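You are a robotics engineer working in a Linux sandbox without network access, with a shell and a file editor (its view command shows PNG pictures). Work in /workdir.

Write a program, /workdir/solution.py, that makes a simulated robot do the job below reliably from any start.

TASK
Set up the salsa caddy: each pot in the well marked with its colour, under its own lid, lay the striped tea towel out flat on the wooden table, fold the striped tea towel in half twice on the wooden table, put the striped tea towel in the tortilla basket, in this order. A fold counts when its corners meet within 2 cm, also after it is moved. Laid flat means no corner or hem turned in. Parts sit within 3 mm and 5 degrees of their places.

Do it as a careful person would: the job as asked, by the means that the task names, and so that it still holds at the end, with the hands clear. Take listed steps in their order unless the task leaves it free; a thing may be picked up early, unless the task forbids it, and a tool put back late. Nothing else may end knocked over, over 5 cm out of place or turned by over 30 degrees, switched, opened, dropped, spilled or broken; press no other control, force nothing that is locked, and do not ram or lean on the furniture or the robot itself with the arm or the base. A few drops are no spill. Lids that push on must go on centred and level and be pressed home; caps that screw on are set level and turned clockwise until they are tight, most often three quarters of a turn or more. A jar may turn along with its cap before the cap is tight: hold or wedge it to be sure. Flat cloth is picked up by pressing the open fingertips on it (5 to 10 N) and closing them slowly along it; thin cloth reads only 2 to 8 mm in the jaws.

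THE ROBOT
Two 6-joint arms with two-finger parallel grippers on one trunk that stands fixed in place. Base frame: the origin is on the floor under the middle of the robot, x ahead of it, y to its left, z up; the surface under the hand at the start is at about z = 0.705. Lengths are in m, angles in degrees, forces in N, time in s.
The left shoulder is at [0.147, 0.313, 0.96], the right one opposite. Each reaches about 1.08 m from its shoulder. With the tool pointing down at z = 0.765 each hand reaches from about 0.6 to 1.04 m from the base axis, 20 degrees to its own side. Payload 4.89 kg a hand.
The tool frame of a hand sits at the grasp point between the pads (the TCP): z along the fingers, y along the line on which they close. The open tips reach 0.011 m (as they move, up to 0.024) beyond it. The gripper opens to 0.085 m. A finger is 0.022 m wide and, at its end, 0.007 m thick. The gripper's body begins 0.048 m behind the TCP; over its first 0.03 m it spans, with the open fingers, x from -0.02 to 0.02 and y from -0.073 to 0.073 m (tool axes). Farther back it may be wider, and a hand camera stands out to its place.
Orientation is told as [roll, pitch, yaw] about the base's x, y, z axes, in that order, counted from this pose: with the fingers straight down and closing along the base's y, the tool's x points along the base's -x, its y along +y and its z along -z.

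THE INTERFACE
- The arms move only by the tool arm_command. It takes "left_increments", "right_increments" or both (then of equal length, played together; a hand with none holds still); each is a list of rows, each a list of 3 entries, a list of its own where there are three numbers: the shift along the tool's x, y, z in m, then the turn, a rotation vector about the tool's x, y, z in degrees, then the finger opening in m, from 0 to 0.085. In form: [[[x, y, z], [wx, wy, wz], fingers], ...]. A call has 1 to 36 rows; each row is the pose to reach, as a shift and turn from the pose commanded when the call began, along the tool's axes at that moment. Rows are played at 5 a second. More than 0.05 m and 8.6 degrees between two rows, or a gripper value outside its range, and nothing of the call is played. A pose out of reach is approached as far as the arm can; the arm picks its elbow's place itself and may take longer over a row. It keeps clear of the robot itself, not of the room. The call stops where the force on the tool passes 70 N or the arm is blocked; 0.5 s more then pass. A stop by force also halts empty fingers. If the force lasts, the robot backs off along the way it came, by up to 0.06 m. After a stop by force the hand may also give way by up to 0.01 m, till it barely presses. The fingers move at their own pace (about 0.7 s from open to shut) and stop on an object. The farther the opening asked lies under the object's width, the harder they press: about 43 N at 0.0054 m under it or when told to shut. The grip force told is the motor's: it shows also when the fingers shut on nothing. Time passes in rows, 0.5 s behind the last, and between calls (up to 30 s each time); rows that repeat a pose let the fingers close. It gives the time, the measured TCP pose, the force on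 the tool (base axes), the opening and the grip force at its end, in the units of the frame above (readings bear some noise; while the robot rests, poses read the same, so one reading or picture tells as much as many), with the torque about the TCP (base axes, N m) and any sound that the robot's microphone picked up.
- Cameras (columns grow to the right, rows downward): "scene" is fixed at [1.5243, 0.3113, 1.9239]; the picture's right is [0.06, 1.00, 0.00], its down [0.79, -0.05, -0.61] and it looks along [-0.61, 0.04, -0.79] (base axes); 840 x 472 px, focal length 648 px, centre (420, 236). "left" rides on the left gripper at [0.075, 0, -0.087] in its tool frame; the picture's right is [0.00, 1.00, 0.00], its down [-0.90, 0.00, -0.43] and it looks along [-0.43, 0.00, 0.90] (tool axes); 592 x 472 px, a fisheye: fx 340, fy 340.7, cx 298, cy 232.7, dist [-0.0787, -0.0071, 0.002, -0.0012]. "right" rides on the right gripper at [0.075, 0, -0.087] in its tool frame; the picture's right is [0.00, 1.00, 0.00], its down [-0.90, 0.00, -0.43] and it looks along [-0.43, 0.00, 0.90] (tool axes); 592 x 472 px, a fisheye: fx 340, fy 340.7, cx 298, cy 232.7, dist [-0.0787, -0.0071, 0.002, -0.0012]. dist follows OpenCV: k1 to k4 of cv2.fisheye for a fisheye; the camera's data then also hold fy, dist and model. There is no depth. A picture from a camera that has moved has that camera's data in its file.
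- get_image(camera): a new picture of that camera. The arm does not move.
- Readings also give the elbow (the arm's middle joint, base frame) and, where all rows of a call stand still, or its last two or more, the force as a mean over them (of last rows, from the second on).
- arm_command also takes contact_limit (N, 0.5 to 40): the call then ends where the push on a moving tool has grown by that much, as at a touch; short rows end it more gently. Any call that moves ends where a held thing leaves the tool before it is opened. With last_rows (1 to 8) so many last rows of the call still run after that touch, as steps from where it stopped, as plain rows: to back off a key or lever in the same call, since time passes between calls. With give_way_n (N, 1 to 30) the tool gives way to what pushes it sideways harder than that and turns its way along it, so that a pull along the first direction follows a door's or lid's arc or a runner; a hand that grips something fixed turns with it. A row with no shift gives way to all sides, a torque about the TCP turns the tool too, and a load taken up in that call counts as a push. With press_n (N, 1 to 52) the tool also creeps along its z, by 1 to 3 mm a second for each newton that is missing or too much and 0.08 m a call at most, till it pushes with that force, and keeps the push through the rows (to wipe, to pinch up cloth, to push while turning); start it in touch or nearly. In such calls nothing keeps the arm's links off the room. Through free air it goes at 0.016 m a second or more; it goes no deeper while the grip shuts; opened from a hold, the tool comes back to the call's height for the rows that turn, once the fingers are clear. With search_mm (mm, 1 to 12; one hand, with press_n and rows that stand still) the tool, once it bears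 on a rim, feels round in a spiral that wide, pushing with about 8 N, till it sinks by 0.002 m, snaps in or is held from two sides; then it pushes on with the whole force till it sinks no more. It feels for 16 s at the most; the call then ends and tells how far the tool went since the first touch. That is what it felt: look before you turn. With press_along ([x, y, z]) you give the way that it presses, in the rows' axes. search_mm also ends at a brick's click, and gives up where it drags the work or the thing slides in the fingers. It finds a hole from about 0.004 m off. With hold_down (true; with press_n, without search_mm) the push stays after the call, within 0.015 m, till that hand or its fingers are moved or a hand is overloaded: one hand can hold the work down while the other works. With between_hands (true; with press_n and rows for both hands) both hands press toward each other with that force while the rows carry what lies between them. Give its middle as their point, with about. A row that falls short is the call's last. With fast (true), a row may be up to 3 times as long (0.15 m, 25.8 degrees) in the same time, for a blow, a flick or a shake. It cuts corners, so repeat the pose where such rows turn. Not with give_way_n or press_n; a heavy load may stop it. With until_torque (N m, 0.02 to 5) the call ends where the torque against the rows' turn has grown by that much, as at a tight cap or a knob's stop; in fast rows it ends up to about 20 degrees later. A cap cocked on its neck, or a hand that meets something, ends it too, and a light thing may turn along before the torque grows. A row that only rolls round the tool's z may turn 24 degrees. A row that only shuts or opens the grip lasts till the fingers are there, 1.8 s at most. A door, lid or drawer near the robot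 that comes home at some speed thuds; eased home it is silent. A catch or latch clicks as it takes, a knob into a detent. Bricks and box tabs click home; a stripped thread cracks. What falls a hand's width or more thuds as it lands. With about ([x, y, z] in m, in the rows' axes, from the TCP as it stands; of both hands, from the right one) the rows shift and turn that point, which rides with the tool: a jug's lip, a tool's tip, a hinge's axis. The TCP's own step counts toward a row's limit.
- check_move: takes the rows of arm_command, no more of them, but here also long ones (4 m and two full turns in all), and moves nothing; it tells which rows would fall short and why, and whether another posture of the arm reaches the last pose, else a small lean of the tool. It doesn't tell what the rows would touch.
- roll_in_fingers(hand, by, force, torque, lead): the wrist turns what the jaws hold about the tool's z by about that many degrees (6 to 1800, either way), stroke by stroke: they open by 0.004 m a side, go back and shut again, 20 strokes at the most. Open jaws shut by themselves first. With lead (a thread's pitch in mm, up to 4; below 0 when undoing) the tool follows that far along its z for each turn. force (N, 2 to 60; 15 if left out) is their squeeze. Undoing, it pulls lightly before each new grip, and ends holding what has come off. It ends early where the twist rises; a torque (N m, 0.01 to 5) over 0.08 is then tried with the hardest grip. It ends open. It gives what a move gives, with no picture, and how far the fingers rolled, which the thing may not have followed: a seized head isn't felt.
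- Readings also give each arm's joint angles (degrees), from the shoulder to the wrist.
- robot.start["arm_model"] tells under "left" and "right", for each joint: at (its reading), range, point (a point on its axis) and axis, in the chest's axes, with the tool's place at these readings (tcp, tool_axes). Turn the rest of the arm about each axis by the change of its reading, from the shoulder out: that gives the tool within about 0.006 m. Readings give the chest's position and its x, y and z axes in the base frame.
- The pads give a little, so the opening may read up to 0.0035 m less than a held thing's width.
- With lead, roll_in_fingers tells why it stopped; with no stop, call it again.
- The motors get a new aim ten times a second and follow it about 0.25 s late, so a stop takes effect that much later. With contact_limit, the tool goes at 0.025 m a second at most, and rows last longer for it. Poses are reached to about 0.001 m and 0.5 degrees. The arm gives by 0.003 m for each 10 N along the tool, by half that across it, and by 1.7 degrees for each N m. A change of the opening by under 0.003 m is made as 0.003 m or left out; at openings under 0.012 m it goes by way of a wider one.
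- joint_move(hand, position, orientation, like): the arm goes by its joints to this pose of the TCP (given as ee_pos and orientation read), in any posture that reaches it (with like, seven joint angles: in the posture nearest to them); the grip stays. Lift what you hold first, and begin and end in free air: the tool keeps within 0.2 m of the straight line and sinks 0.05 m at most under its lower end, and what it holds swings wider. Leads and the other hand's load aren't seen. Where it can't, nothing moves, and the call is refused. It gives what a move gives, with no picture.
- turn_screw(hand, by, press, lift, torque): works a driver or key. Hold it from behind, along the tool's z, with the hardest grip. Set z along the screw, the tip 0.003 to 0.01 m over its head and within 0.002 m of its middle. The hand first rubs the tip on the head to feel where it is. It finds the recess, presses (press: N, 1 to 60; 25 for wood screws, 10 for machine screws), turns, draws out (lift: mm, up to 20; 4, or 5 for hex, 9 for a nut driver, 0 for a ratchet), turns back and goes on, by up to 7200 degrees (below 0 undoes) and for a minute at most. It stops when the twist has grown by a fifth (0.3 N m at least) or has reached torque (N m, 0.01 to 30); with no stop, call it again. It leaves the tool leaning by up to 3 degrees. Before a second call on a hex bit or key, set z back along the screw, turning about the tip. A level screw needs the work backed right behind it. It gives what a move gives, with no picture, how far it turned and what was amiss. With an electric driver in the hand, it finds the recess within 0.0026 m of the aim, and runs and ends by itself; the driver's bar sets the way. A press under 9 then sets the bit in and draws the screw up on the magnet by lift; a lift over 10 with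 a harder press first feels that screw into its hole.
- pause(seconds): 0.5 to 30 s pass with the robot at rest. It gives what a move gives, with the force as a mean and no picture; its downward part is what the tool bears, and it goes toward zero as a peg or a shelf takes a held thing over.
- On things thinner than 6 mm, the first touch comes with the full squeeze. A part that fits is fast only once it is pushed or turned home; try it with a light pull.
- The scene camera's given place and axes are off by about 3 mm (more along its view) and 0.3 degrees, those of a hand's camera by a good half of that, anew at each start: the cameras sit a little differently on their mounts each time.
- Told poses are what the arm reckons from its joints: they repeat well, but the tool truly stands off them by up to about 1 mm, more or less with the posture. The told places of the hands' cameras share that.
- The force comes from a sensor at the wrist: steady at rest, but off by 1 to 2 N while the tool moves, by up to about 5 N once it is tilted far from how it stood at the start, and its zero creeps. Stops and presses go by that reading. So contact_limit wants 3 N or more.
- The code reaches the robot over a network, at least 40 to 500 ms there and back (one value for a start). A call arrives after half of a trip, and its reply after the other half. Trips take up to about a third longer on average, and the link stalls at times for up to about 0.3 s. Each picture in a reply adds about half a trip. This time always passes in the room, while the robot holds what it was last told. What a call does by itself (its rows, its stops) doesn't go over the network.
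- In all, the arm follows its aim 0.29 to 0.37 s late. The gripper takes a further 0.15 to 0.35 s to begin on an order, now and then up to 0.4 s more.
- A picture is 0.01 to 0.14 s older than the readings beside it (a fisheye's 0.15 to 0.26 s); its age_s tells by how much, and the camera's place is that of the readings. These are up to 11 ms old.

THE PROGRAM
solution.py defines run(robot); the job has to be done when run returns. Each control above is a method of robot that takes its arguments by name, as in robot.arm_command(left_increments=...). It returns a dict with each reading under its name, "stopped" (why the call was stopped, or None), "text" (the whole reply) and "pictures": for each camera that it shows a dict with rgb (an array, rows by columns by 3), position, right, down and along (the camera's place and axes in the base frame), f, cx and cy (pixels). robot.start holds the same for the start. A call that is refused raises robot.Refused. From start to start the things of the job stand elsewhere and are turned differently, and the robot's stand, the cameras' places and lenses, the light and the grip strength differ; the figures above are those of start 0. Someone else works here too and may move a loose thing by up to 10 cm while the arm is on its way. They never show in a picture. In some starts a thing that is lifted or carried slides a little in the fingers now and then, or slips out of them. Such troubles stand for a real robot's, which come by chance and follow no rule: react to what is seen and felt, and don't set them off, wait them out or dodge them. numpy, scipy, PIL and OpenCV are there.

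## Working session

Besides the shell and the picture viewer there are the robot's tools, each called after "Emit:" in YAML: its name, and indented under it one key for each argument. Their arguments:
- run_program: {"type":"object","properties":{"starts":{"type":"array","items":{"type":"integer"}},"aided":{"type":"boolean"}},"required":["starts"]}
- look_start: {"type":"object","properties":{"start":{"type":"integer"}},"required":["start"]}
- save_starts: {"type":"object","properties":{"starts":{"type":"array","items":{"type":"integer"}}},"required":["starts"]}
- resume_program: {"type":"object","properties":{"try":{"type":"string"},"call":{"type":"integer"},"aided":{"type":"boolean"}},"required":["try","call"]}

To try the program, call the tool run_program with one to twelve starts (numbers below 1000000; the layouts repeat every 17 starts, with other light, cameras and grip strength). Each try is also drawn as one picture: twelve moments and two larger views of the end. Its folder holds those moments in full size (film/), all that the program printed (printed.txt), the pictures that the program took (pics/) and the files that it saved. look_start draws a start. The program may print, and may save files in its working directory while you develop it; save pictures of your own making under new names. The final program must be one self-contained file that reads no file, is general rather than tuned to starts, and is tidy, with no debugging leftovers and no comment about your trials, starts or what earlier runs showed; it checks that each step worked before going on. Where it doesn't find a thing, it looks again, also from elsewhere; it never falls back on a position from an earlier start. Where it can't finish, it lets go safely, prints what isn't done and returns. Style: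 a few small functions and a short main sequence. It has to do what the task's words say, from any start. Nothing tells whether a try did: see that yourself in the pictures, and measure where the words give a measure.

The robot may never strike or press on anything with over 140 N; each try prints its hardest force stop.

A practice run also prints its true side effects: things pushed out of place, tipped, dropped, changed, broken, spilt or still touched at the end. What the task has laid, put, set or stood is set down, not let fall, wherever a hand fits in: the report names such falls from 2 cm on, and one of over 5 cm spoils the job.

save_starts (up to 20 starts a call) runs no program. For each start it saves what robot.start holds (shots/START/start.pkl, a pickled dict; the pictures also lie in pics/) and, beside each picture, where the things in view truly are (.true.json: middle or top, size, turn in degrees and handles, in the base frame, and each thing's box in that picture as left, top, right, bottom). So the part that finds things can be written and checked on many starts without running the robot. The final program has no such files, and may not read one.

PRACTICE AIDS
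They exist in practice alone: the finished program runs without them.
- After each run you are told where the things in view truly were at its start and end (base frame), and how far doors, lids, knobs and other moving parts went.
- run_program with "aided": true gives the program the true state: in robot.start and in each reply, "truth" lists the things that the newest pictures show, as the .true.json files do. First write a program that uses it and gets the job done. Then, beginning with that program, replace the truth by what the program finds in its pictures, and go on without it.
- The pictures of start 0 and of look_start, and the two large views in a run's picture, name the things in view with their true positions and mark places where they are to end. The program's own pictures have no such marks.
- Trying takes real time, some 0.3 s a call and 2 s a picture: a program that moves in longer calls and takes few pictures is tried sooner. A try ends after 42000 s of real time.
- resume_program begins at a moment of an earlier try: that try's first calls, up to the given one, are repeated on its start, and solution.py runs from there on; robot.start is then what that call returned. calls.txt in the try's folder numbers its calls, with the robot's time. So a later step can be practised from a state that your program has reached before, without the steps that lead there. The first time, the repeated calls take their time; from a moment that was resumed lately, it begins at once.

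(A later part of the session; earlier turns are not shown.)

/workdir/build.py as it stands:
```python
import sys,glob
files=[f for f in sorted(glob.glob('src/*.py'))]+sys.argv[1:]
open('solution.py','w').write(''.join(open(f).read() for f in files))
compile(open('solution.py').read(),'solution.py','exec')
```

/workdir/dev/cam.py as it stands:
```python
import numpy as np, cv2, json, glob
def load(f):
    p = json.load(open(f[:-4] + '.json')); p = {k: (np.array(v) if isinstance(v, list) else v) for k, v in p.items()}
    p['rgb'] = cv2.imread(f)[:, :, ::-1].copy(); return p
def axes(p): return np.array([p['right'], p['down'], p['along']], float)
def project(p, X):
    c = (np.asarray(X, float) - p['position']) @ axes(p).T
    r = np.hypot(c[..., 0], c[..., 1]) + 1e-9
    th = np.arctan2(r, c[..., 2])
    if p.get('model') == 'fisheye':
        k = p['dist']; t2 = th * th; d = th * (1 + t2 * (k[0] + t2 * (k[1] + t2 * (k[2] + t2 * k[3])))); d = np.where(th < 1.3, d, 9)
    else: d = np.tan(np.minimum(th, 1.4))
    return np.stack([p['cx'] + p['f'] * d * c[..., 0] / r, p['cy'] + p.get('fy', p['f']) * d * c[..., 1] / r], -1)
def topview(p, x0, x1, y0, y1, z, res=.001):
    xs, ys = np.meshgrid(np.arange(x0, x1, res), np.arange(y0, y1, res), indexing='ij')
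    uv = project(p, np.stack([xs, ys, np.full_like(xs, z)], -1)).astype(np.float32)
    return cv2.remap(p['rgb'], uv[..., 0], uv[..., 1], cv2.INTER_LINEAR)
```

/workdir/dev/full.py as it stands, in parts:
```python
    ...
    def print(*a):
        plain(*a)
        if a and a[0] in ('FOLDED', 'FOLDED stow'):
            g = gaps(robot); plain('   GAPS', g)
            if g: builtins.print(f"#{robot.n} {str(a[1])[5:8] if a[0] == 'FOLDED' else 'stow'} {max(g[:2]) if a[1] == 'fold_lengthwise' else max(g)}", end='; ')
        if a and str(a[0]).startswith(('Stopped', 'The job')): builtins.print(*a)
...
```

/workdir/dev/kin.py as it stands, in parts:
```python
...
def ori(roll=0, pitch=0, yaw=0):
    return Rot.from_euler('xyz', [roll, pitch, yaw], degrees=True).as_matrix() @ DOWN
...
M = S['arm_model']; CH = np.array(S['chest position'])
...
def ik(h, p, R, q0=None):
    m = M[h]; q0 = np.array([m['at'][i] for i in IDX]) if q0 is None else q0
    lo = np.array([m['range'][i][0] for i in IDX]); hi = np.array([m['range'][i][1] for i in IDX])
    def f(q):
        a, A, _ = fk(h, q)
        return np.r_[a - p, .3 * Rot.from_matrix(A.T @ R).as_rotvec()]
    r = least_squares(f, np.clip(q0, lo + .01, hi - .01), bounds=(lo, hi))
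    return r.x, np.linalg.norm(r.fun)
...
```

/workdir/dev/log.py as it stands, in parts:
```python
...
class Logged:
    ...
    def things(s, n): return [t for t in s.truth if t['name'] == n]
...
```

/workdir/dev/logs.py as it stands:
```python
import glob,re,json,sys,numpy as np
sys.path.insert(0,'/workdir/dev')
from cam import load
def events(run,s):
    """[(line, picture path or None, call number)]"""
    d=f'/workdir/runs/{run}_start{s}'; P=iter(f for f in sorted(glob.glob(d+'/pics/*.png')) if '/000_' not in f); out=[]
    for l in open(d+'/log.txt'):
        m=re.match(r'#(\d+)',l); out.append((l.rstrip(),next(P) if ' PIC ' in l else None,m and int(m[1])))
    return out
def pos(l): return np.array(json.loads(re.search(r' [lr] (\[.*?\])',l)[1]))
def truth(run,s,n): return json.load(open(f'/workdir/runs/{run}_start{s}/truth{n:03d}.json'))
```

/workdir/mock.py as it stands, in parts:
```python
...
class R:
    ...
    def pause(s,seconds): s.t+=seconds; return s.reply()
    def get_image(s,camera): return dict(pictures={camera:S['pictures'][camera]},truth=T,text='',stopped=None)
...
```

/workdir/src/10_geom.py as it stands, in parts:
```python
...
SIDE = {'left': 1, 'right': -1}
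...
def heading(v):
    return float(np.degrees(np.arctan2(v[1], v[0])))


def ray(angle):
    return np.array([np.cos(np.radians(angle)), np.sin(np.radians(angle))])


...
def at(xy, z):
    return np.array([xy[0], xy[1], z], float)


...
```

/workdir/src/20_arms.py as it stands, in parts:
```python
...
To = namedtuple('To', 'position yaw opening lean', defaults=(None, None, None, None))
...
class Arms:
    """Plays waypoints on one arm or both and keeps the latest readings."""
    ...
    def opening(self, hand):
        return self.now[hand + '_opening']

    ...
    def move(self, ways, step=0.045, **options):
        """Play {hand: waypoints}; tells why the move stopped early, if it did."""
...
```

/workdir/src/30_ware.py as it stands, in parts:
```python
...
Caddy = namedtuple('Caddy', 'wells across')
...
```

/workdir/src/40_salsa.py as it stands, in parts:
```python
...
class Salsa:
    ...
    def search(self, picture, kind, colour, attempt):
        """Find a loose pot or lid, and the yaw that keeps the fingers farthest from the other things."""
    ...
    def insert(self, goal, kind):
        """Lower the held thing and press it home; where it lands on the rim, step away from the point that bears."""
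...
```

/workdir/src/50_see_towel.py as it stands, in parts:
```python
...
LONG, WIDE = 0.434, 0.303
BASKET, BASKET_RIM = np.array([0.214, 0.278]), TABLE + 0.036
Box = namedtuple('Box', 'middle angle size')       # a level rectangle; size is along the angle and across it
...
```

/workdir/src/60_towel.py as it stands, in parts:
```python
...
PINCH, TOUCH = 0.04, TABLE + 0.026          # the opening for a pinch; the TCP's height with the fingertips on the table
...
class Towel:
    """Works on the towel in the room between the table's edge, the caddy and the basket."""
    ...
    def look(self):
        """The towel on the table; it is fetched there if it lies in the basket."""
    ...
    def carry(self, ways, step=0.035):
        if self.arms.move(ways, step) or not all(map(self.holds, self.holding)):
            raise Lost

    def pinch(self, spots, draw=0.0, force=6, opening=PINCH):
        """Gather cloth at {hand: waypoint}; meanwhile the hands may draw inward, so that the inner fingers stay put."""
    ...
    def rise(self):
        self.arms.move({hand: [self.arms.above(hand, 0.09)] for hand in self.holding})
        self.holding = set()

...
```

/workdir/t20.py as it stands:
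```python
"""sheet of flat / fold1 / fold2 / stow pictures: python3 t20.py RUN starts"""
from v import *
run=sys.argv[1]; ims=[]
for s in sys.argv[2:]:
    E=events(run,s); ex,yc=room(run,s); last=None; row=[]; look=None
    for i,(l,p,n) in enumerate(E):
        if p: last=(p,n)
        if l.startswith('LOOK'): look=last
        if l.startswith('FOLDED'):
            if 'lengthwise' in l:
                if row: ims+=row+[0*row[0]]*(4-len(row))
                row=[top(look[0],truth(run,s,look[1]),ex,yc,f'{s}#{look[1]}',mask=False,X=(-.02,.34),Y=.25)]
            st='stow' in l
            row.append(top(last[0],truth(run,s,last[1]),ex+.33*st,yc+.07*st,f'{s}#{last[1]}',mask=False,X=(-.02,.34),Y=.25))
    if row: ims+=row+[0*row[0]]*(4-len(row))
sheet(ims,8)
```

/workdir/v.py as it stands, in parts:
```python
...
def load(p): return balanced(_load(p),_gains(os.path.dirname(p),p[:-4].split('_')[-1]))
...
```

View /workdir/viz/a.png

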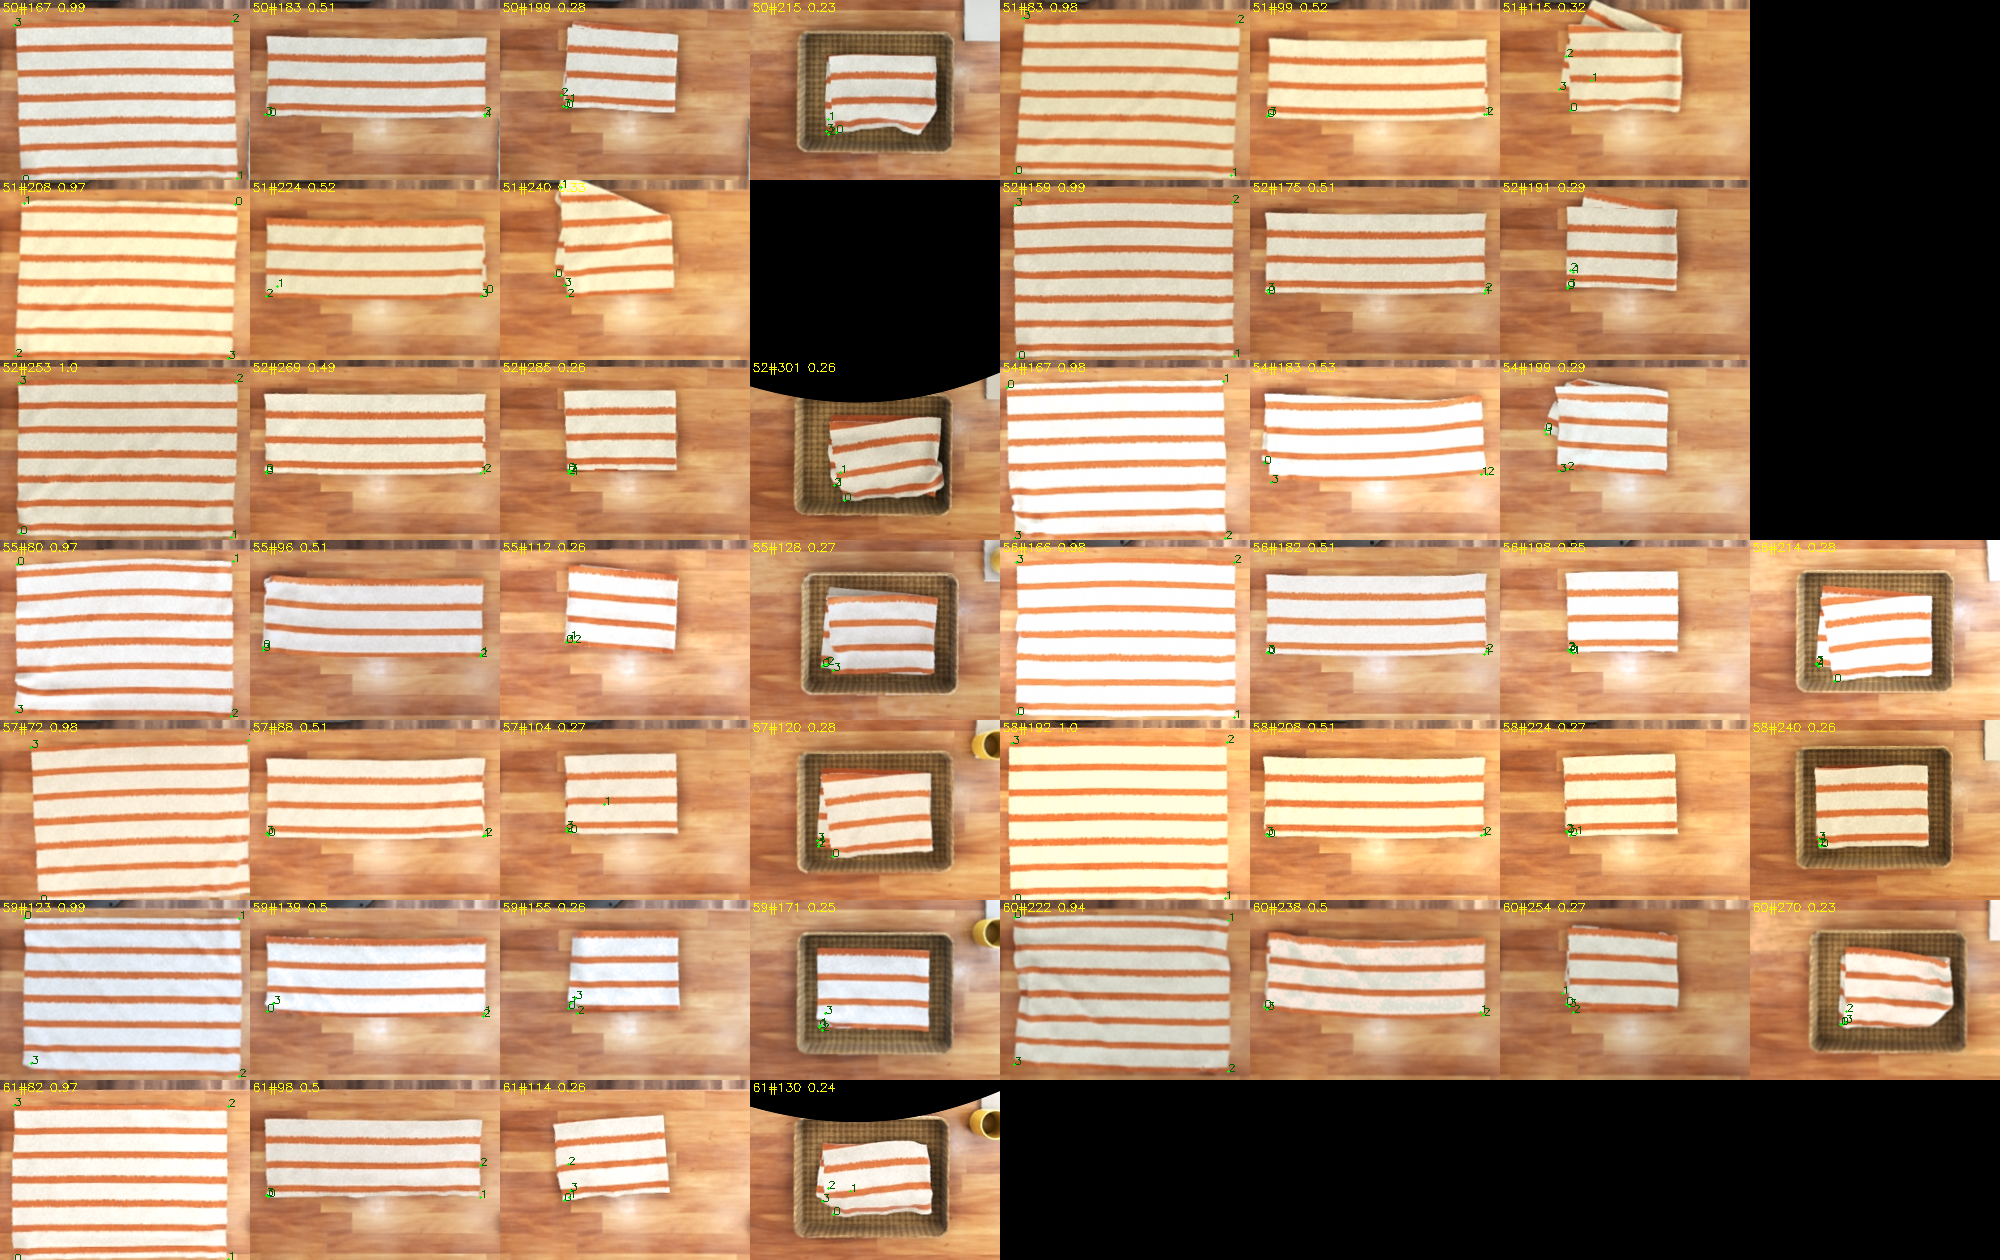

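```bash
cd /workdir && cat > t21.py <<'E'
"""per fold: openings and corner gaps after each call"""
from logs import *
import sys
run=sys.argv[1]; what=sys.argv[2]
for s in sys.argv[3:]:
    E=events(run,s)
    for i,(l,p,n) in enumerate(E):
        if l.startswith('FOLDED') and what in l:
            j=i-1
            while not ("'contact_limit': 4" in E[j][0]): j-=1
            n0=E[j][2]; out={}; c=None; cur=n0
            for l2,_,n2 in E[:i]:
                if n2: cur=n2
                if 'TOWEL' in l2: c=np.array(json.loads(l2.split('TOWEL ')[1].split(' open')[0]))
                if cur>=n0:
                    d=out.setdefault(cur,{}); d['c']=c
                    m=re.search(r' ([lr]) \[.*w=([\d.]+)',l2)
                    if m: d[m[1]]=float(m[2])
            D=lambda c,a,b: round(1000*np.linalg.norm(c[a]-c[b]))
            w=out[n0+5]; print(s,n0,'w',w.get('l'),w.get('r'),end=' | ')
            for k in range(n0+4,n0+12):
                if k in out:
                    c=out[k]['c']; print('%d:'%(k-n0),D(c,0,3),D(c,1,2),*((D(c,0,1),D(c,2,3)) if what!='length' else ()),end=' | ')
            print()
E
for w in length across stow; do echo $w; PYTHONPATH=dev python3 t21.py 017 $w 50 51 52 54 55 56 57 58 59 60 61; done
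```

```text
length
across
stowTraceback (most recent call last):
  File "/workdir/t21.py", line 2, in <module>
    from logs import *
  File "/workdir/dev/logs.py", line 3, in <module>
    from cam import load
  File "/workdir/dev/cam.py", line 1, in <module>
    import numpy as np, cv2, json, glob
ModuleNotFoundError: No module named 'cv2'
Traceback (most recent call last):
  File "/workdir/t21.py", line 2, in <module>
    from logs import *
  File "/workdir/dev/logs.py", line 3, in <module>
    from cam import load
  File "/workdir/dev/cam.py", line 1, in <module>
    import numpy as np, cv2, json, glob
ModuleNotFoundError: No module named 'cv2'
Traceback (most recent call last):
  File "/workdir/t21.py", line 2, in <module>
    from logs import *
  File "/workdir/dev/logs.py", line 3, in <module>
    from cam import load
  File "/workdir/dev/cam.py", line 1, in <module>
    import numpy as np, cv2, json, glob
ModuleNotFoundError: No module named 'cv2'
```

```bash
cd /workdir && sed -i 's/^from logs import \*/import sys; sys.path.insert(0,"dev")\nfrom logs import */' t21.py; for w in length across stow; do echo $w; python3 t21.py 017 $w 50 51 52 54 55 56 57 58 59 60 61; done
```

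```text
length
50 171 w 0.0029 0.0029 | 4: 271 273 | 5: 12 15 | 6: 13 11 | 7: 10 5 | 8: 10 5 | 9: 10 5 | 10: 10 5 | 11: 10 5 | 
51 87 w 0.0028 0.0024 | 4: 272 267 | 5: 18 31 | 6: 15 33 | 7: 5 15 | 8: 5 15 | 9: 5 15 | 10: 5 15 | 11: 5 15 | 
51 212 w 0.0028 0.0024 | 4: 267 266 | 5: 13 30 | 6: 11 33 | 7: 15 30 | 8: 15 30 | 9: 14 30 | 10: 14 30 | 11: 14 30 | 
52 163 w 0.0023 0.0029 | 4: 268 272 | 5: 23 3 | 6: 21 8 | 7: 13 10 | 8: 13 10 | 9: 12 6 | 10: 12 6 | 11: 12 6 | 
52 257 w 0.0029 0.0029 | 4: 264 271 | 5: 17 10 | 6: 16 10 | 7: 10 10 | 8: 10 10 | 9: 10 9 | 10: 10 9 | 11: 10 9 | 
54 171 w 0.0025 0.0029 | 4: 266 277 | 5: 32 12 | 6: 33 14 | 7: 43 11 | 8: 42 11 | 9: 41 11 | 10: 41 11 | 11: 41 11 | 
55 84 w 0.0027 0.0027 | 4: 266 271 | 5: 15 6 | 6: 16 5 | 7: 11 6 | 8: 11 6 | 9: 5 6 | 10: 6 6 | 11: 6 6 | 
56 170 w 0.0028 0.0028 | 4: 270 269 | 5: 13 5 | 6: 14 8 | 7: 9 7 | 8: 9 7 | 9: 9 7 | 10: 9 7 | 11: 9 7 | 
57 76 w 0.0027 0.0027 | 4: 267 270 | 5: 4 31 | 6: 4 26 | 7: 6 4 | 8: 6 4 | 9: 6 4 | 10: 6 4 | 11: 6 4 | 
58 196 w 0.0027 0.0024 | 4: 272 268 | 5: 2 12 | 6: 2 11 | 7: 5 13 | 8: 6 13 | 9: 6 13 | 10: 6 13 | 11: 6 13 | 
59 127 w 0.0029 0.0024 | 4: 252 272 | 5: 30 4 | 6: 29 6 | 7: 21 6 | 8: 21 6 | 9: 21 6 | 10: 21 6 | 11: 21 6 | 
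60 226 w 0.0025 0.0025 | 4: 264 270 | 5: 19 6 | 6: 19 6 | 7: 17 9 | 8: 15 8 | 9: 9 8 | 10: 9 8 | 11: 9 8 | 
61 86 w 0.0028 0.0028 | 4: 269 269 | 5: 19 7 | 6: 29 21 | 7: 11 64 | 8: 11 65 | 9: 11 65 | 10: 11 65 | 11: 11 65 | 
across
50 187 w 0.0029 0.0035 | 4: 9 2 387 394 | 5: 18 20 48 33 | 6: 20 20 45 31 | 7: 6 22 34 34 | 8: 6 22 34 34 | 9: 10 21 16 22 | 10: 10 21 16 23 | 11: 10 21 16 23 | 
51 103 w 0.0028 0.0036 | 4: 10 20 394 407 | 5: 44 79 50 72 | 6: 50 79 57 73 | 7: 45 69 73 68 | 8: 47 69 75 68 | 9: 46 69 72 67 | 10: 47 69 73 67 | 11: 47 69 73 67 | 
51 228 w 0.0024 0.0028 | 4: 14 30 387 386 | 5: 43 188 145 43 | 6: 42 195 150 35 | 7: 26 212 175 20 | 8: 27 216 177 21 | 9: 27 220 178 24 | 10: 27 220 178 24 | 11: 27 220 178 24 | 
52 179 w 0.004 0.0048 | 4: 11 5 388 391 | 5: 16 11 38 31 | 6: 15 14 41 30 | 7: 8 9 40 34 | 8: 9 8 39 34 | 9: 8 8 37 34 | 10: 7 8 35 32 | 11: 7 8 35 32 | 
52 273 w 0.0044 0.0044 | 4: 12 9 379 394 | 5: 15 12 26 12 | 6: 16 11 22 9 | 7: 7 7 16 5 | 8: 7 7 16 5 | 9: 6 8 13 7 | 10: 6 8 14 7 | 11: 6 8 14 7 | 
54 187 w 0.0029 0.0036 | 4: 43 10 400 388 | 5: 81 61 21 23 | 6: 96 75 15 25 | 7: 87 82 9 17 | 8: 86 81 9 18 | 9: 87 84 9 18 | 10: 87 83 9 17 | 11: 87 83 9 17 | 
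55 100 w 0.0041 0.0059 | 4: 5 6 392 388 | 5: 9 17 19 38 | 6: 6 12 19 24 | 7: 2 12 15 20 | 8: 2 13 15 20 | 9: 2 12 13 16 | 10: 2 12 13 16 | 11: 2 12 13 16 | 
56 186 w 0.0028 0.0037 | 4: 8 7 388 393 | 5: 13 20 25 3 | 6: 11 16 21 4 | 7: 7 11 18 12 | 8: 7 11 18 12 | 9: 7 11 7 2 | 10: 7 12 7 2 | 11: 7 12 7 2 | 
57 92 w 0.0065 0.0041 | 4: 6 4 383 391 | 5: 14 21 32 8 | 6: 13 22 37 12 | 7: 10 95 93 4 | 8: 11 95 93 4 | 9: 11 94 90 5 | 10: 11 94 90 5 | 11: 11 94 90 5 | 
58 212 w 0.0045 0.0048 | 4: 6 12 379 390 | 5: 15 14 39 23 | 6: 16 14 40 22 | 7: 11 20 16 2 | 8: 10 19 16 2 | 9: 10 18 13 2 | 10: 9 18 14 2 | 11: 9 18 14 2 | 
59 143 w 0.0044 0.004 | 4: 21 5 389 376 | 5: 26 12 12 42 | 6: 26 14 12 42 | 7: 23 24 9 31 | 8: 23 24 9 32 | 9: 23 24 10 31 | 10: 23 24 10 31 | 11: 23 24 10 31 | 
60 242 w 0.0025 0.0044 | 4: 9 7 388 384 | 5: 12 20 41 30 | 6: 13 18 37 28 | 7: 9 44 26 19 | 8: 10 43 25 19 | 9: 10 44 22 15 | 10: 10 44 23 16 | 11: 10 44 23 16 | 
61 102 w 0.004 0.0043 | 4: 11 63 378 389 | 5: 17 47 35 36 | 6: 16 46 26 35 | 7: 31 68 16 51 | 8: 32 68 18 52 | 9: 27 68 11 53 | 10: 28 68 11 53 | 11: 28 68 11 53 | 
stow
50 203 w 0.0035 None | 4: 14 21 14 23 | 5: 24 19 40 7 | 6: 24 18 45 12 | 7: 15 29 26 7 | 8: 15 29 27 6 | 9: 22 28 32 6 | 10: 21 29 32 6 | 11: 21 29 32 6 | 
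52 289 w 0.0036 None | 4: 8 8 11 8 | 5: 49 9 43 20 | 6: 106 13 125 14 | 7: 35 30 58 4 | 8: 36 30 58 3 | 9: 36 29 58 4 | 10: 36 29 58 4 | 11: 36 29 58 4 | 
55 116 w 0.0035 None | 4: 9 12 11 11 | 5: 27 8 12 36 | 6: 28 15 10 33 | 7: 22 6 4 18 | 8: 22 6 5 17 | 9: 24 6 5 19 | 10: 24 6 5 19 | 11: 24 6 5 19 | 
56 202 w 0.0039 None | 4: 10 11 5 2 | 5: 47 12 46 3 | 6: 47 21 59 11 | 7: 45 7 37 2 | 8: 45 6 38 2 | 9: 48 7 40 2 | 10: 50 6 43 2 | 11: 50 6 43 2 | 
57 108 w 0.0032 None | 4: 13 94 87 5 | 5: 43 31 48 19 | 6: 45 32 47 19 | 7: 46 4 38 14 | 8: 46 4 38 14 | 9: 46 4 38 14 | 10: 46 4 38 14 | 11: 46 4 38 14 | 
58 228 w 0.0045 None | 4: 10 18 12 3 | 5: 32 36 61 20 | 6: 32 39 63 20 | 7: 16 9 13 12 | 8: 16 9 13 12 | 9: 16 9 13 12 | 10: 16 9 13 12 | 11: 16 9 13 12 | 
59 159 w 0.004 None | 4: 24 24 10 31 | 5: 32 15 10 42 | 6: 31 15 10 40 | 7: 31 10 5 35 | 8: 31 10 5 35 | 9: 31 10 5 35 | 10: 31 10 5 35 | 11: 31 10 5 35 | 
60 258 w 0.0032 None | 4: 12 44 22 15 | 5: 24 49 14 67 | 6: 24 43 18 65 | 7: 14 30 5 26 | 8: 13 30 5 26 | 9: 13 30 4 26 | 10: 13 30 4 26 | 11: 13 30 4 26 | 
61 118 w 0.0037 None | 4: 27 68 10 52 | 5: 38 30 47 21 | 6: 36 41 44 5 | 7: 33 45 61 33 | 8: 33 45 61 32 | 9: 34 44 59 31 | 10: 34 44 59 31 | 11: 34 44 59 31 | 
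```

```bash
cd /workdir
sed -n 108,114p runs/017_start55/calls.txt | cut -c1-200; grep -n -A2 "^#11[0-2]" runs/017_start55/log.txt | cut -c1-220; grep -A2 "^#8[6-8]" runs/017_start57/log.txt | cut -c1-220; grep -A2 "^#7[0-2]" runs/017_start57/log.txt | cut -c1-220; cat runs/017_start55/truth112.json | python3 -c "
import json,sys
for t in json.load(sys.stdin): print(t)" | cut -c1-400; cat dev/e14.py
```

```text
108 239.7 s arm_command
109 241.1 s arm_command
110 242.4 s arm_command
111 245.8 s arm_command
112 246.1 s get_image
113 248.5 s arm_command
114 248.8 s get_image
257:#110 t=242/3454 l [0.6147,0.2619,0.826] o=[0.1,20.0,0.0] F=[-0.6,1.3,-1.0] w=0.0205 g=0.1  
258:#110 t=242/3454 r [0.5089,0.2611,0.824] o=[-0.1,-19.7,0.0] F=[0.7,1.3,-0.7] w=0.0197 g=0.0  
259-   TOWEL [[0.62,0.05,0.706],[0.612,0.06,0.706],[0.621,0.068,0.706],[0.621,0.052,0.707]] open 0.26 top 0.732
260:#111 t=246/3461 l [0.6127,0.1691,1.1597] o=[-0.3,0.0,0.0] F=[-0.1,1.0,-1.0] w=0.0853 g=0.1  
261:#111 t=246/3461 r [0.5586,-0.2522,1.0787] o=[0.4,-0.5,0.3] F=[0.4,0.6,-0.6] w=0.0853 g=0.1  
262:#112 PIC left
263-FOLDED fold_across [0.136, 0.224] 0.96
264-   GAPS [2, 12, 13, 16, 18, 12]
#86 t=194/3207 l [0.4211,0.4154,0.8281] o=[0.0,-0.1,90.3] F=[0.2,0.5,-0.4] w=0.0197 g=0.0  
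#86 t=194/3207 r [0.4207,0.0281,0.8286] o=[-0.2,0.2,-89.9] F=[-0.1,0.0,-0.7] w=0.0197 g=0.0  
#87 t=198/3214 l [0.5618,0.2216,1.1596] o=[0.2,0.1,-0.2] F=[-0.1,0.0,-0.2] w=0.0853 g=0.1  
#87 t=198/3214 r [0.5066,-0.1988,1.0793] o=[0.0,0.3,-0.1] F=[-0.6,0.5,-0.6] w=0.0853 g=0.0  
#88 PIC left
FOLDED fold_lengthwise [0.162, 0.436] 0.97
   GAPS [6, 4, 429, 438, 433, 434]
#70 t=158/3010 l [0.6906,0.398,0.8192] o=[0.1,-0.1,0.1] F=[0.1,0.1,-0.3] w=0.0405 g=0.0  
#70 t=158/3010 r [0.6912,0.0455,0.8185] o=[0.2,-0.2,0.0] F=[-0.1,0.3,-0.3] w=0.0405 g=0.0  
   TOWEL [[0.731,0.049,0.706],[0.714,0.47,0.706],[0.407,0.465,0.707],[0.421,0.032,0.709]] open 0.98 top 0.718
#71 t=162/3021 l [0.5596,0.2219,1.159] o=[0.2,-0.4,0.0] F=[0.1,0.0,-0.3] w=0.0853 g=0.0  
#71 t=162/3021 r [0.5078,-0.1968,1.0809] o=[0.0,0.0,0.1] F=[-0.3,0.4,-0.5] w=0.0853 g=0.1  
#72 PIC left
LOOK [0.98, 0.73] [0.5, 0.6, 0.6, 0.5] [0.306, 0.434]
#73 t=167/3046 l [0.5704,0.2537,1.1586] o=[-0.2,0.3,150.0] F=[0.2,0.2,0.0] w=0.0853 g=0.2  
{'name': 'salsa pot', 'centre': [0.785, 0.58, 0.738], 'size': [0.054, 0.054, 0.048], 'yaw': -90.0, 'tilt': 0, 'foot_top_z': [0.714, 0.762]}
{'name': 'salsa lid', 'centre': [0.689, 0.494, 0.728], 'size': [0.054, 0.054, 0.029], 'yaw': -90.0, 'tilt': 0, 'foot_top_z': [0.714, 0.743]}
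{'name': 'salsa pot', 'centre': [0.785, 0.494, 0.738], 'size': [0.054, 0.054, 0.048], 'yaw': -90.0, 'tilt': 0, 'foot_top_z': [0.714, 0.762]}
{'name': 'salsa lid', 'centre': [0.661, 0.715, 0.725], 'size': [0.054, 0.054, 0.029], 'yaw': 174.0, 'tilt': 17, 'foot_top_z': [0.703, 0.748]}
{'name': 'salsa pot', 'centre': [0.788, 0.656, 0.738], 'size': [0.054, 0.054, 0.048], 'yaw': -117.0, 'tilt': 0, 'foot_top_z': [0.714, 0.762]}
{'name': 'salsa lid', 'centre': [0.689, 0.58, 0.728], 'size': [0.054, 0.054, 0.029], 'yaw': -90.0, 'tilt': 0, 'foot_top_z': [0.714, 0.743]}
{'name': 'striped tea towel', 'centre': [0.555, 0.166, 0.709], 'corners': [[0.487, 0.273, 0.727], [0.468, 0.061, 0.717], [0.62, 0.05, 0.706], [0.638, 0.266, 0.709]], 'top_z': 0.732, 'own_corners': [[0.62, 0.05, 0.706], [0.612, 0.06, 0.706], [0.621, 0.068, 0.706], [0.621, 0.052, 0.707]], 'lies_open': 0.26}
{'name': 'wooden table', 'top': [0.786, -0.087, 0.705], 'size': [0.7, 2.319], 'yaw': 0.0}
{'name': 'tortilla basket', 'top': [0.922, 0.25, 0.709], 'size': [0.278, 0.214], 'yaw': -90.0}
{'name': 'coffee mill crank', 'centre': [0.79, -0.287, 0.903], 'handles': [[0.79, -0.305, 0.921]], 'moves': 'turns', 'axis': [0.0, 0.0, -1.0], 'pivot': [0.79, -0.22, 0.875], 'now': 0.0, 'shut_open': [0.0, 360.0]}
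{'name': 'teal gym shorts', 'centre': [0.57, -0.233, 0.74], 'corners': [[0.619, -0.112, 0.707], [0.491, -0.114, 0.709], [0.53, -0.348, 0.706], [0.66, -0.302, 0.748]], 'top_z': 0.827, 'own_corners': [[0.619, -0.244, 0.706], [0.614, -0.127, 0.706], [0.503, -0.114, 0.71], [0.48, -0.262, 0.707]], 'lies_open': 0.18, 'neck': [0.549, -0.156, 0.706]}
{'name': 'coffee mill', 'centre': [0.79, -0.22, 0.788], 'size': [0.14, 0.14, 0.166], 'yaw': -90.0, 'tilt': 0, 'foot_top_z': [0.705, 0.871]}
{'name': 'coffee mill drawer', 'centre': [0.768, -0.22, 0.737], 'handles': [[0.709, -0.22, 0.742]], 'moves': 'slides', 'axis': [-1.0, 0.0, 0.0], 'now': 0.0, 'shut_open': [0.0, 0.075]}
{'name': 'mug', 'centre': [0.744, -0.381, 0.751], 'size': [0.119, 0.08, 0.092], 'yaw': 150.0, 'tilt': 0, 'foot_top_z': [0.705, 0.797], 'handles': [[0.699, -0.354, 0.757]]}

def towel_truth(robot): return robot.things('striped tea towel')[0]
def say(robot, what):
    t = towel_truth(robot); c = np.array(t['own_corners']); D = lambda i, j: round(1000 * np.linalg.norm(c[i, :2] - c[j, :2]))
    builtins.print(what, 'c3', c[3].tolist(), 'sides', D(0, 1), D(1, 2), D(2, 3), D(3, 0), 'diag', D(0, 2), D(1, 3), 'z', np.round(1000 * c[:, 2] - 705).astype(int).tolist(), t['lies_open'], t['top_z'])
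def run(robot):
    robot = Logged(robot); arms = Arms(robot); R = lambda *w, **k: arms.move({'right': list(w)}, **k)
    say(robot, 'start')
    c = np.array(towel_truth(robot)['own_corners'])[:, :2]
    u = unit(unit(c[2] - c[3]) + unit(c[0] - c[3])); p = c[3]; yaw = heading(u) - 90
    for force in (4, 25):
        R(To(at(p + 0.035 * u, TOUCH + 0.08), yaw, 0), To(at(p + 0.035 * u, TOUCH + 0.007)))
        R(To(at(p - 0.008 * u, TOUCH + 0.007)), step=0.008); say(robot, 'stroked')
        R(To(), To(), To(), To(), press_n=force); say(robot, 'pressed')
        if force > 10: R(*15 * [To()], press_n=force)
        R(arms.above('right', 0.08), step=0.02); say(robot, 'lifted')
        R(*5 * [To()]); say(robot, 'rested')
        arms.picture('right')
```

```bash
cd /workdir && cat > solution.py <<'E'
import time
def run(robot):
    a = time.time()
    for _ in range(3): robot.pause(seconds=10)
    print('clock', round(a % 10000), round(time.time() % 10000))
E
```

```text
(no output)
```

Emit:
resume_program:
  try: "017_start55"
  call: 1

```text
start 55: the program ran to its end; ended at 34 s after 3 calls; force stops 0; side effects: none; picture: runs/018_start55/film.png
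truly, at the start (base frame, m): salsa pot middle [0.785, 0.58, 0.738], turned -90.0 degrees; salsa lid middle [0.689, 0.494, 0.728], turned -90.0 degrees; salsa pot middle [0.785, 0.494, 0.738], turned -90.0 degrees; salsa lid middle [0.661, 0.715, 0.725], turned 174.0 degrees; salsa pot middle [0.788, 0.656, 0.738], turned -117.0 degrees; salsa lid middle [0.689, 0.58, 0.728], turned -90.0 degrees; striped tea towel middle [0.706, 0.189, 0.733], its own corners [[0.687, 0.161, 0.706], [0.684, 0.311, 0.706], [0.757, 0.246, 0.725], [0.712, 0.014, 0.706]], 20% lying open; wooden table top [0.786, -0.087, 0.705], turned 0.0 degrees; tortilla basket top [0.892, 0.253, 0.709], turned -99.0 degrees; salsa caddy middle [0.567, 0.57, 0.717], turned -90.0 degrees; salsa pot board middle [0.737, 0.58, 0.709], turned -90.0 degrees; teal gym shorts middle [0.57, -0.233, 0.74], its own corners (two of the hem, then the upper outer ends) [[0.619, -0.244, 0.706], [0.614, -0.127, 0.706], [0.503, -0.114, 0.71], [0.48, -0.262, 0.707]], the middle of its top edge [0.549, -0.156, 0.706], 18% lying open; coffee mill crank middle [0.79, -0.287, 0.903], turned to 0.0 degrees (shut 0.0, open 360.0); coffee mill middle [0.79, -0.22, 0.788], turned -90.0 degrees; coffee mill drawer middle [0.768, -0.22, 0.737], slid to 0.0 (shut 0.0, open 0.075)
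truly, at the end (base frame, m): salsa pot middle [0.785, 0.58, 0.738], turned -90.0 degrees; salsa lid middle [0.689, 0.494, 0.728], turned -90.0 degrees; salsa pot middle [0.785, 0.494, 0.738], turned -90.0 degrees; salsa lid middle [0.661, 0.715, 0.725], turned 174.0 degrees; salsa pot middle [0.788, 0.656, 0.738], turned -117.0 degrees; salsa lid middle [0.689, 0.58, 0.728], turned -90.0 degrees; striped tea towel middle [0.706, 0.189, 0.733], its own corners [[0.687, 0.161, 0.706], [0.684, 0.311, 0.706], [0.757, 0.246, 0.725], [0.712, 0.014, 0.706]], 20% lying open; wooden table top [0.786, -0.087, 0.705], turned 0.0 degrees; tortilla basket top [0.892, 0.253, 0.709], turned -99.0 degrees; salsa caddy middle [0.567, 0.57, 0.717], turned -90.0 degrees; salsa pot board middle [0.737, 0.58, 0.709], turned -90.0 degrees; teal gym shorts middle [0.57, -0.233, 0.74], its own corners (two of the hem, then the upper outer ends) [[0.619, -0.244, 0.706], [0.614, -0.127, 0.706], [0.503, -0.114, 0.71], [0.48, -0.262, 0.707]], the middle of its top edge [0.549, -0.156, 0.706], 18% lying open; coffee mill crank middle [0.79, -0.287, 0.903], turned to 0.0 degrees (shut 0.0, open 360.0)
truly, parts that move: coffee mill crank turns from 0 (shut) to 360 (open) degrees: 0 at the start, 0 to 0 on the way, 0 at the end; coffee mill drawer slides from 0 (shut) to 75 (open) mm: 0 at the start, 0 to 0 on the way, 0 at the end
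clock 9000 9039
```

Emit:
resume_program:
  try: "017_start57"
  call: 1

```text
start 57: the program ran to its end; ended at 35 s after 3 calls; force stops 0; side effects: none; picture: runs/019_start57/film.png
truly, at the start (base frame, m): salsa pot middle [0.737, 0.612, 0.738], turned -93.0 degrees; salsa lid middle [0.643, 0.516, 0.728], turned -67.0 degrees; salsa pot middle [0.748, 0.507, 0.738], turned 168.0 degrees; salsa lid middle [0.652, 0.727, 0.728], turned -26.0 degrees; salsa pot middle [0.752, 0.727, 0.738], turned 32.0 degrees; salsa lid middle [0.658, 0.635, 0.728], turned -1.0 degrees; striped tea towel middle [0.627, 0.284, 0.729], its own corners [[0.61, 0.241, 0.706], [0.643, 0.396, 0.712], [0.658, 0.333, 0.706], [0.609, 0.143, 0.706]], 20% lying open; wooden table top [0.736, -0.036, 0.705], turned 0.0 degrees; tortilla basket top [0.842, 0.288, 0.709], turned -78.0 degrees; coffee mill crank middle [0.74, -0.237, 0.903], turned to 0.0 degrees (shut 0.0, open 360.0); salsa caddy middle [0.517, 0.62, 0.717], turned -90.0 degrees; teal gym shorts middle [0.52, -0.183, 0.74], its own corners (two of the hem, then the upper outer ends) [[0.569, -0.194, 0.706], [0.564, -0.077, 0.706], [0.453, -0.064, 0.71], [0.43, -0.212, 0.707]], the middle of its top edge [0.499, -0.106, 0.706], 18% lying open; coffee mill middle [0.74, -0.17, 0.788], turned -90.0 degrees; coffee mill drawer middle [0.718, -0.17, 0.737], slid to 0.0 (shut 0.0, open 0.075); salsa pot board middle [0.689, 0.615, 0.709], turned -93.0 degrees; coffee pad middle [0.85, -0.075, 0.723], turned 0.0 degrees
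truly, at the end (base frame, m): salsa pot middle [0.737, 0.612, 0.738], turned -93.0 degrees; salsa lid middle [0.643, 0.516, 0.728], turned -67.0 degrees; salsa pot middle [0.748, 0.507, 0.738], turned 168.0 degrees; salsa lid middle [0.652, 0.727, 0.728], turned -26.0 degrees; salsa pot middle [0.752, 0.727, 0.738], turned 32.0 degrees; salsa lid middle [0.658, 0.635, 0.728], turned -1.0 degrees; striped tea towel middle [0.627, 0.284, 0.729], its own corners [[0.61, 0.241, 0.706], [0.643, 0.396, 0.712], [0.658, 0.333, 0.706], [0.609, 0.143, 0.706]], 20% lying open; wooden table top [0.736, -0.036, 0.705], turned 0.0 degrees; tortilla basket top [0.842, 0.288, 0.709], turned -78.0 degrees; salsa caddy middle [0.517, 0.62, 0.717], turned -90.0 degrees; coffee mill crank middle [0.74, -0.237, 0.903], turned to 0.0 degrees (shut 0.0, open 360.0); salsa pot board middle [0.689, 0.615, 0.709], turned -93.0 degrees; teal gym shorts middle [0.52, -0.183, 0.74], its own corners (two of the hem, then the upper outer ends) [[0.569, -0.194, 0.706], [0.564, -0.077, 0.706], [0.453, -0.064, 0.71], [0.43, -0.212, 0.707]], the middle of its top edge [0.499, -0.106, 0.706], 18% lying open; mug middle [0.694, -0.331, 0.751], turned 150.0 degrees
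truly, parts that move: coffee mill crank turns from 0 (shut) to 360 (open) degrees: 0 at the start, 0 to 0 on the way, 0 at the end; coffee mill drawer slides from 0 (shut) to 75 (open) mm: 0 at the start, 0 to 0 on the way, 0 at the end
clock 9098 9134
```

```bash
cd /workdir
cat > dev/x.py <<'E'

# helpers for resumed experiments
colour_gains = lambda picture: np.ones(3)
def begin(robot):
    robot.start.setdefault('pictures', {}); [robot.start['pictures'].setdefault(h, None) for h in SIDE]
    robot = Logged(robot); arms = Arms(robot)
    if not robot.things('wooden table') or not robot.things('striped tea towel'): robot.get_image(camera='scene')
    tx, ty, _ = robot.things('wooden table')[0]['top']
    t = Towel(arms, Caddy({'red': np.array([tx - .346 + .14, ty + .256 + .33])}, ray(0)))
    for b in robot.things('tortilla basket'):
        if 'top' in b: t.basket = Box(np.array(b['top'][:2]), b['yaw'] + 90, BASKET)
    return robot, arms, t
def own(robot): return np.array(robot.things('striped tea towel')[0]['own_corners'])
def say(robot, arms, what):
    c = own(robot); V = lambda i, j: np.round(1000 * (c[i] - c[j])).astype(int).tolist(); D = lambda i, j: round(1000 * np.linalg.norm(c[i] - c[j]))
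    pairs = [(i, j) for i in range(4) for j in range(i) if D(i, j) < 130]
    builtins.print(f'#{robot.n}', what, 'w', arms.opening('left'), arms.opening('right'), 'z', np.round(1000 * c[:, 2] - 705).astype(int).tolist(), ' '.join(f'{i}{j}:{V(i, j)}'.replace(' ', '') for i, j in pairs))
def pair(middle, angle, half, z=None, lean=0):
    return {hand: To((lambda xy: xy if z is None else at(xy, z))(np.add(middle, side * half * ray(angle))), angle, None, side * lean * at(ray(angle + 90), 0)) for hand, side in SIDE.items()}
def ways(*pairs): return {hand: [p[hand] for p in pairs] for hand in SIDE}
def land(robot, t, middle, angle, half, length, x, lean=0, push=0.035):
    arms, high = t.arms, TOUCH + length + 0.035
    t.carry(ways(pair(middle, angle, half, high, lean)), 0.025); say(robot, arms, 'hang')
    back = (max(t.edge - 0.05, 0.3), t.y)
    t.carry(ways(*[pair(middle + (back - middle) * k / 4, angle + (90 - angle) * k / 4, half, high, lean) for k in range(1, 5)], pair(back, 90, half, TOUCH + 0.07, lean)), 0.025); say(robot, arms, 'beyond')
    t.carry(ways(pair((t.edge + 0.03, t.y), 90, half, TOUCH + 0.03, lean), pair((t.edge + x - 0.025, t.y), 90, half, TOUCH + 0.025, lean), pair((t.edge + x, t.y), 90, half, TOUCH + 0.008, lean)), 0.02); say(robot, arms, 'drawn')
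    arms.move({hand: [To(opening=0.02)] for hand in SIDE})
    arms.move(ways(pair((t.edge + x + push, t.y), 90, half, TOUCH + 0.008, lean)), step=0.012)
    t.rise(); say(robot, arms, 'released')
E
cat > dev/e20.py <<'E'
def run(robot):
    robot, arms, t = begin(robot)
    c = own(robot)[:, :2]; near, far = sorted([(c[0] + c[1]) / 2, (c[2] + c[3]) / 2], key=lambda p: p[0])
    middle, angle, half = (near + far) / 2, heading(far - near), np.linalg.norm(far - near) / 2 - 0.017
    t.pinch(pair(middle, angle, half)); say(robot, arms, 'pinched')
    land(robot, t, middle, angle, half, LONG / 2, 0.245)
    t.look()
E
sed -n 55,59p runs/013_start39/calls.txt; grep -A1 "^#5[67] " runs/013_start39/log.txt | cut -c1-200; python3 build.py dev/log.py dev/x.py dev/e20.py && python3 - <<'E'
import sys; sys.path.insert(0,'dev')
from kin import *
print(M['left']['range'],M['right']['range'])
for ex,yc in ((.336,.12),(.336,.27),(.486,.12),(.486,.27)):
  for half in (.135,.09):
    for h,sd in (('left',1),('right',-1)):
        q=None; worst=0
        way=[((ex+.17+sd*half,yc),0,.73)]+[(np.array((ex+.17,yc))+k/4*np.array((max(ex-.05,.3)-ex-.17,0))+sd*half*np.array((np.cos(k*np.pi/8),np.sin(k*np.pi/8))),22.5*k,.98) for k in range(5)]+[((max(ex-.05,.3),yc+sd*half),90,.8),((ex+.25,yc+sd*half),90,.74),((ex+.57,yc+.07+sd*half),90,.78)]
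        E=[]
        for xy,yaw,z in way:
            q,e=ik(h,np.array([*xy,z]),ori(0,0,yaw),q); E.append(round(e,3))
        print(ex,yc,half,h,[float(e) for e in E])
E
```

```text
55 111.6 s arm_command
56 112.8 s arm_command
57 115.6 s arm_command
58 115.8 s get_image
59 120.5 s arm_command
#56 t=113/973 l [0.6595,0.3247,0.8182] o=[0.5,0.3,0.1] F=[0.5,0.4,-0.7] w=0.04 g=0.0  
#56 t=113/973 r [0.6599,-0.0907,0.8186] o=[0.0,-0.1,0.3] F=[1.5,0.2,-0.7] w=0.04 g=0.0  
   TOWEL [[0.389,-0.108,0.709],[0.372,0.322,0.706],[0.68,0.342,0.706],[0.692,-0.089,0.706]] open 0.97 top 0.719
#57 t=116/981 l [0.51,0.1173,1.159] o=[0.2,-0.1,0.1] F=[-0.4,0.7,-0.4] w=0.0851 g=0.1  
#57 t=116/981 r [0.4575,-0.3018,1.0798] o=[0.2,-0.1,0.0] F=[1.0,0.2,-0.6] w=0.0851 g=0.0  
#58 PIC left
[[-170.0, 170.0], [-95.0, 112.0], [0.0, 0.0], [2.0, 164.0], [-66.0, 273.0], [-170.0, 170.0], [-175.0, 175.0]] [[-170.0, 170.0], [-95.0, 112.0], [0.0, 0.0], [2.0, 164.0], [-66.0, 273.0], [-170.0, 170.0], [-175.0, 175.0]]
0.336 0.12 0.135 left [0.0, 0.0, 0.0, 0.0, 0.0, 0.0, 0.0, 0.0, 0.0]
0.336 0.12 0.135 right [0.0, 0.0, 0.0, 0.0, 0.0, 0.0, 0.0, 0.0, 0.036]
0.336 0.12 0.09 left [0.0, 0.0, 0.0, 0.0, 0.0, 0.0, 0.0, 0.0, 0.0]
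0.336 0.12 0.09 right [0.0, 0.0, 0.0, 0.0, 0.0, 0.0, 0.0, 0.0, 0.053]
0.336 0.27 0.135 left [0.0, 0.0, 0.0, 0.0, 0.0, 0.0, 0.0, 0.0, 0.0]
0.336 0.27 0.135 right [0.0, 0.0, 0.0, 0.0, 0.0, 0.0, 0.0, 0.0, 0.1]
0.336 0.27 0.09 left [0.0, 0.0, 0.0, 0.0, 0.0, 0.0, 0.0, 0.0, 0.0]
0.336 0.27 0.09 right [0.0, 0.0, 0.0, 0.0, 0.0, 0.0, 0.0, 0.0, 0.122]
0.486 0.12 0.135 left [0.0, 0.0, 0.0, 0.0, 0.0, 0.0, 0.0, 0.0, 0.059]
0.486 0.12 0.135 right [0.0, 0.0, 0.0, 0.0, 0.0, 0.0, 0.0, 0.0, 0.142]
0.486 0.12 0.09 left [0.0, 0.0, 0.0, 0.0, 0.0, 0.0, 0.0, 0.0, 0.063]
0.486 0.12 0.09 right [0.0, 0.0, 0.0, 0.0, 0.0, 0.0, 0.0, 0.0, 0.158]
0.486 0.27 0.135 left [0.0, 0.0, 0.0, 0.0, 0.0, 0.0, 0.0, 0.0, 0.057]
0.486 0.27 0.135 right [0.0, 0.0, 0.0, 0.0, 0.0, 0.0, 0.0, 0.0, 0.202]
0.486 0.27 0.09 left [0.0, 0.0, 0.0, 0.0, 0.0, 0.0, 0.0, 0.0, 0.056]
0.486 0.27 0.09 right [0.0, 0.0, 0.0, 0.0, 0.0, 0.0, 0.0, 0.0, 0.222]
```

Emit:
resume_program:
  try: "013_start39"
  call: 57
  aided: true

```text
start 39: the program ran to its end; ended at 149 s after 14 calls; force stops 0; side effects: none; picture: runs/020_start39/film.png
truly, at the start (base frame, m): salsa pot middle [0.668, 0.537, 0.738], turned 88.0 degrees; salsa lid middle [0.574, 0.394, 0.726], turned -50.0 degrees; salsa pot middle [0.686, 0.415, 0.738], turned -78.0 degrees; salsa lid middle [0.568, 0.658, 0.726], turned 167.0 degrees; salsa pot middle [0.668, 0.665, 0.736], turned 127.0 degrees; salsa lid middle [0.57, 0.539, 0.728], turned -133.0 degrees; striped tea towel middle [0.519, 0.18, 0.73], its own corners [[0.504, 0.141, 0.706], [0.494, 0.3, 0.706], [0.535, 0.242, 0.706], [0.531, 0.019, 0.706]], 22% lying open; wooden table top [0.686, -0.136, 0.705], turned 0.0 degrees; tortilla basket top [0.79, 0.19, 0.709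], turned -87.0 degrees; salsa caddy middle [0.467, 0.52, 0.717], turned -90.0 degrees; salsa pot board middle [0.635, 0.531, 0.709], turned -87.0 degrees; coffee mill crank middle [0.69, -0.337, 0.903], turned to 0.0 degrees (shut 0.0, open 360.0); tortilla basket middle [0.79, 0.19, 0.725], turned -87.0 degrees
truly, at the end (base frame, m): salsa pot middle [0.668, 0.537, 0.738], turned 88.0 degrees; salsa lid middle [0.574, 0.394, 0.726], turned -50.0 degrees; salsa pot middle [0.686, 0.415, 0.738], turned -78.0 degrees; salsa lid middle [0.568, 0.658, 0.726], turned 167.0 degrees; salsa pot middle [0.668, 0.665, 0.736], turned 127.0 degrees; salsa lid middle [0.57, 0.539, 0.728], turned -133.0 degrees; striped tea towel middle [0.488, 0.119, 0.707], its own corners [[0.387, -0.039, 0.706], [0.385, -0.035, 0.708], [0.386, 0.28, 0.708], [0.387, 0.272, 0.706]], 50% lying open; wooden table top [0.686, -0.136, 0.705], turned 0.0 degrees; tortilla basket top [0.824, 0.185, 0.709], turned -90.0 degrees; coffee mill crank middle [0.69, -0.337, 0.903], turned to 0.0 degrees (shut 0.0, open 360.0); teal gym shorts middle [0.47, -0.283, 0.74], its own corners (two of the hem, then the upper outer ends) [[0.519, -0.294, 0.706], [0.514, -0.177, 0.706], [0.403, -0.164, 0.71], [0.38, -0.312, 0.707]], the middle of its top edge [0.449, -0.206, 0.706], 18% lying open; coffee mill middle [0.69, -0.27, 0.788], turned -90.0 degrees; coffee mill drawer middle [0.668, -0.27, 0.737], slid to 0.0 (shut 0.0, open 0.075); mug middle [0.644, -0.431, 0.751], turned 150.0 degrees
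truly, parts that move: coffee mill crank turns from 0 (shut) to 360 (open) degrees: 0 at the start, 0 to 0 on the way, 0 at the end; coffee mill drawer slides from 0 (shut) to 75 (open) mm: 0 at the start, 0 to 0 on the way, 0 at the end
#6 pinched w 0.0029 0.0029 z [4, 1, 1, 1] 
#7 hang w 0.0029 0.0029 z [52, 49, 52, 53] 10:[8,7,-3] 32:[-12,0,1]
#8 beyond w 0.0029 0.0029 z [-130, -132, -129, -129] 10:[-11,7,-2] 32:[0,-11,0]
#9 drawn w 0.0029 0.0029 z [1, 3, 3, 1] 10:[-2,4,2] 32:[1,-8,-2]
#12 released w 0.0195 0.0195 z [1, 3, 3, 1] 10:[-2,4,2] 32:[1,-8,-2]
```

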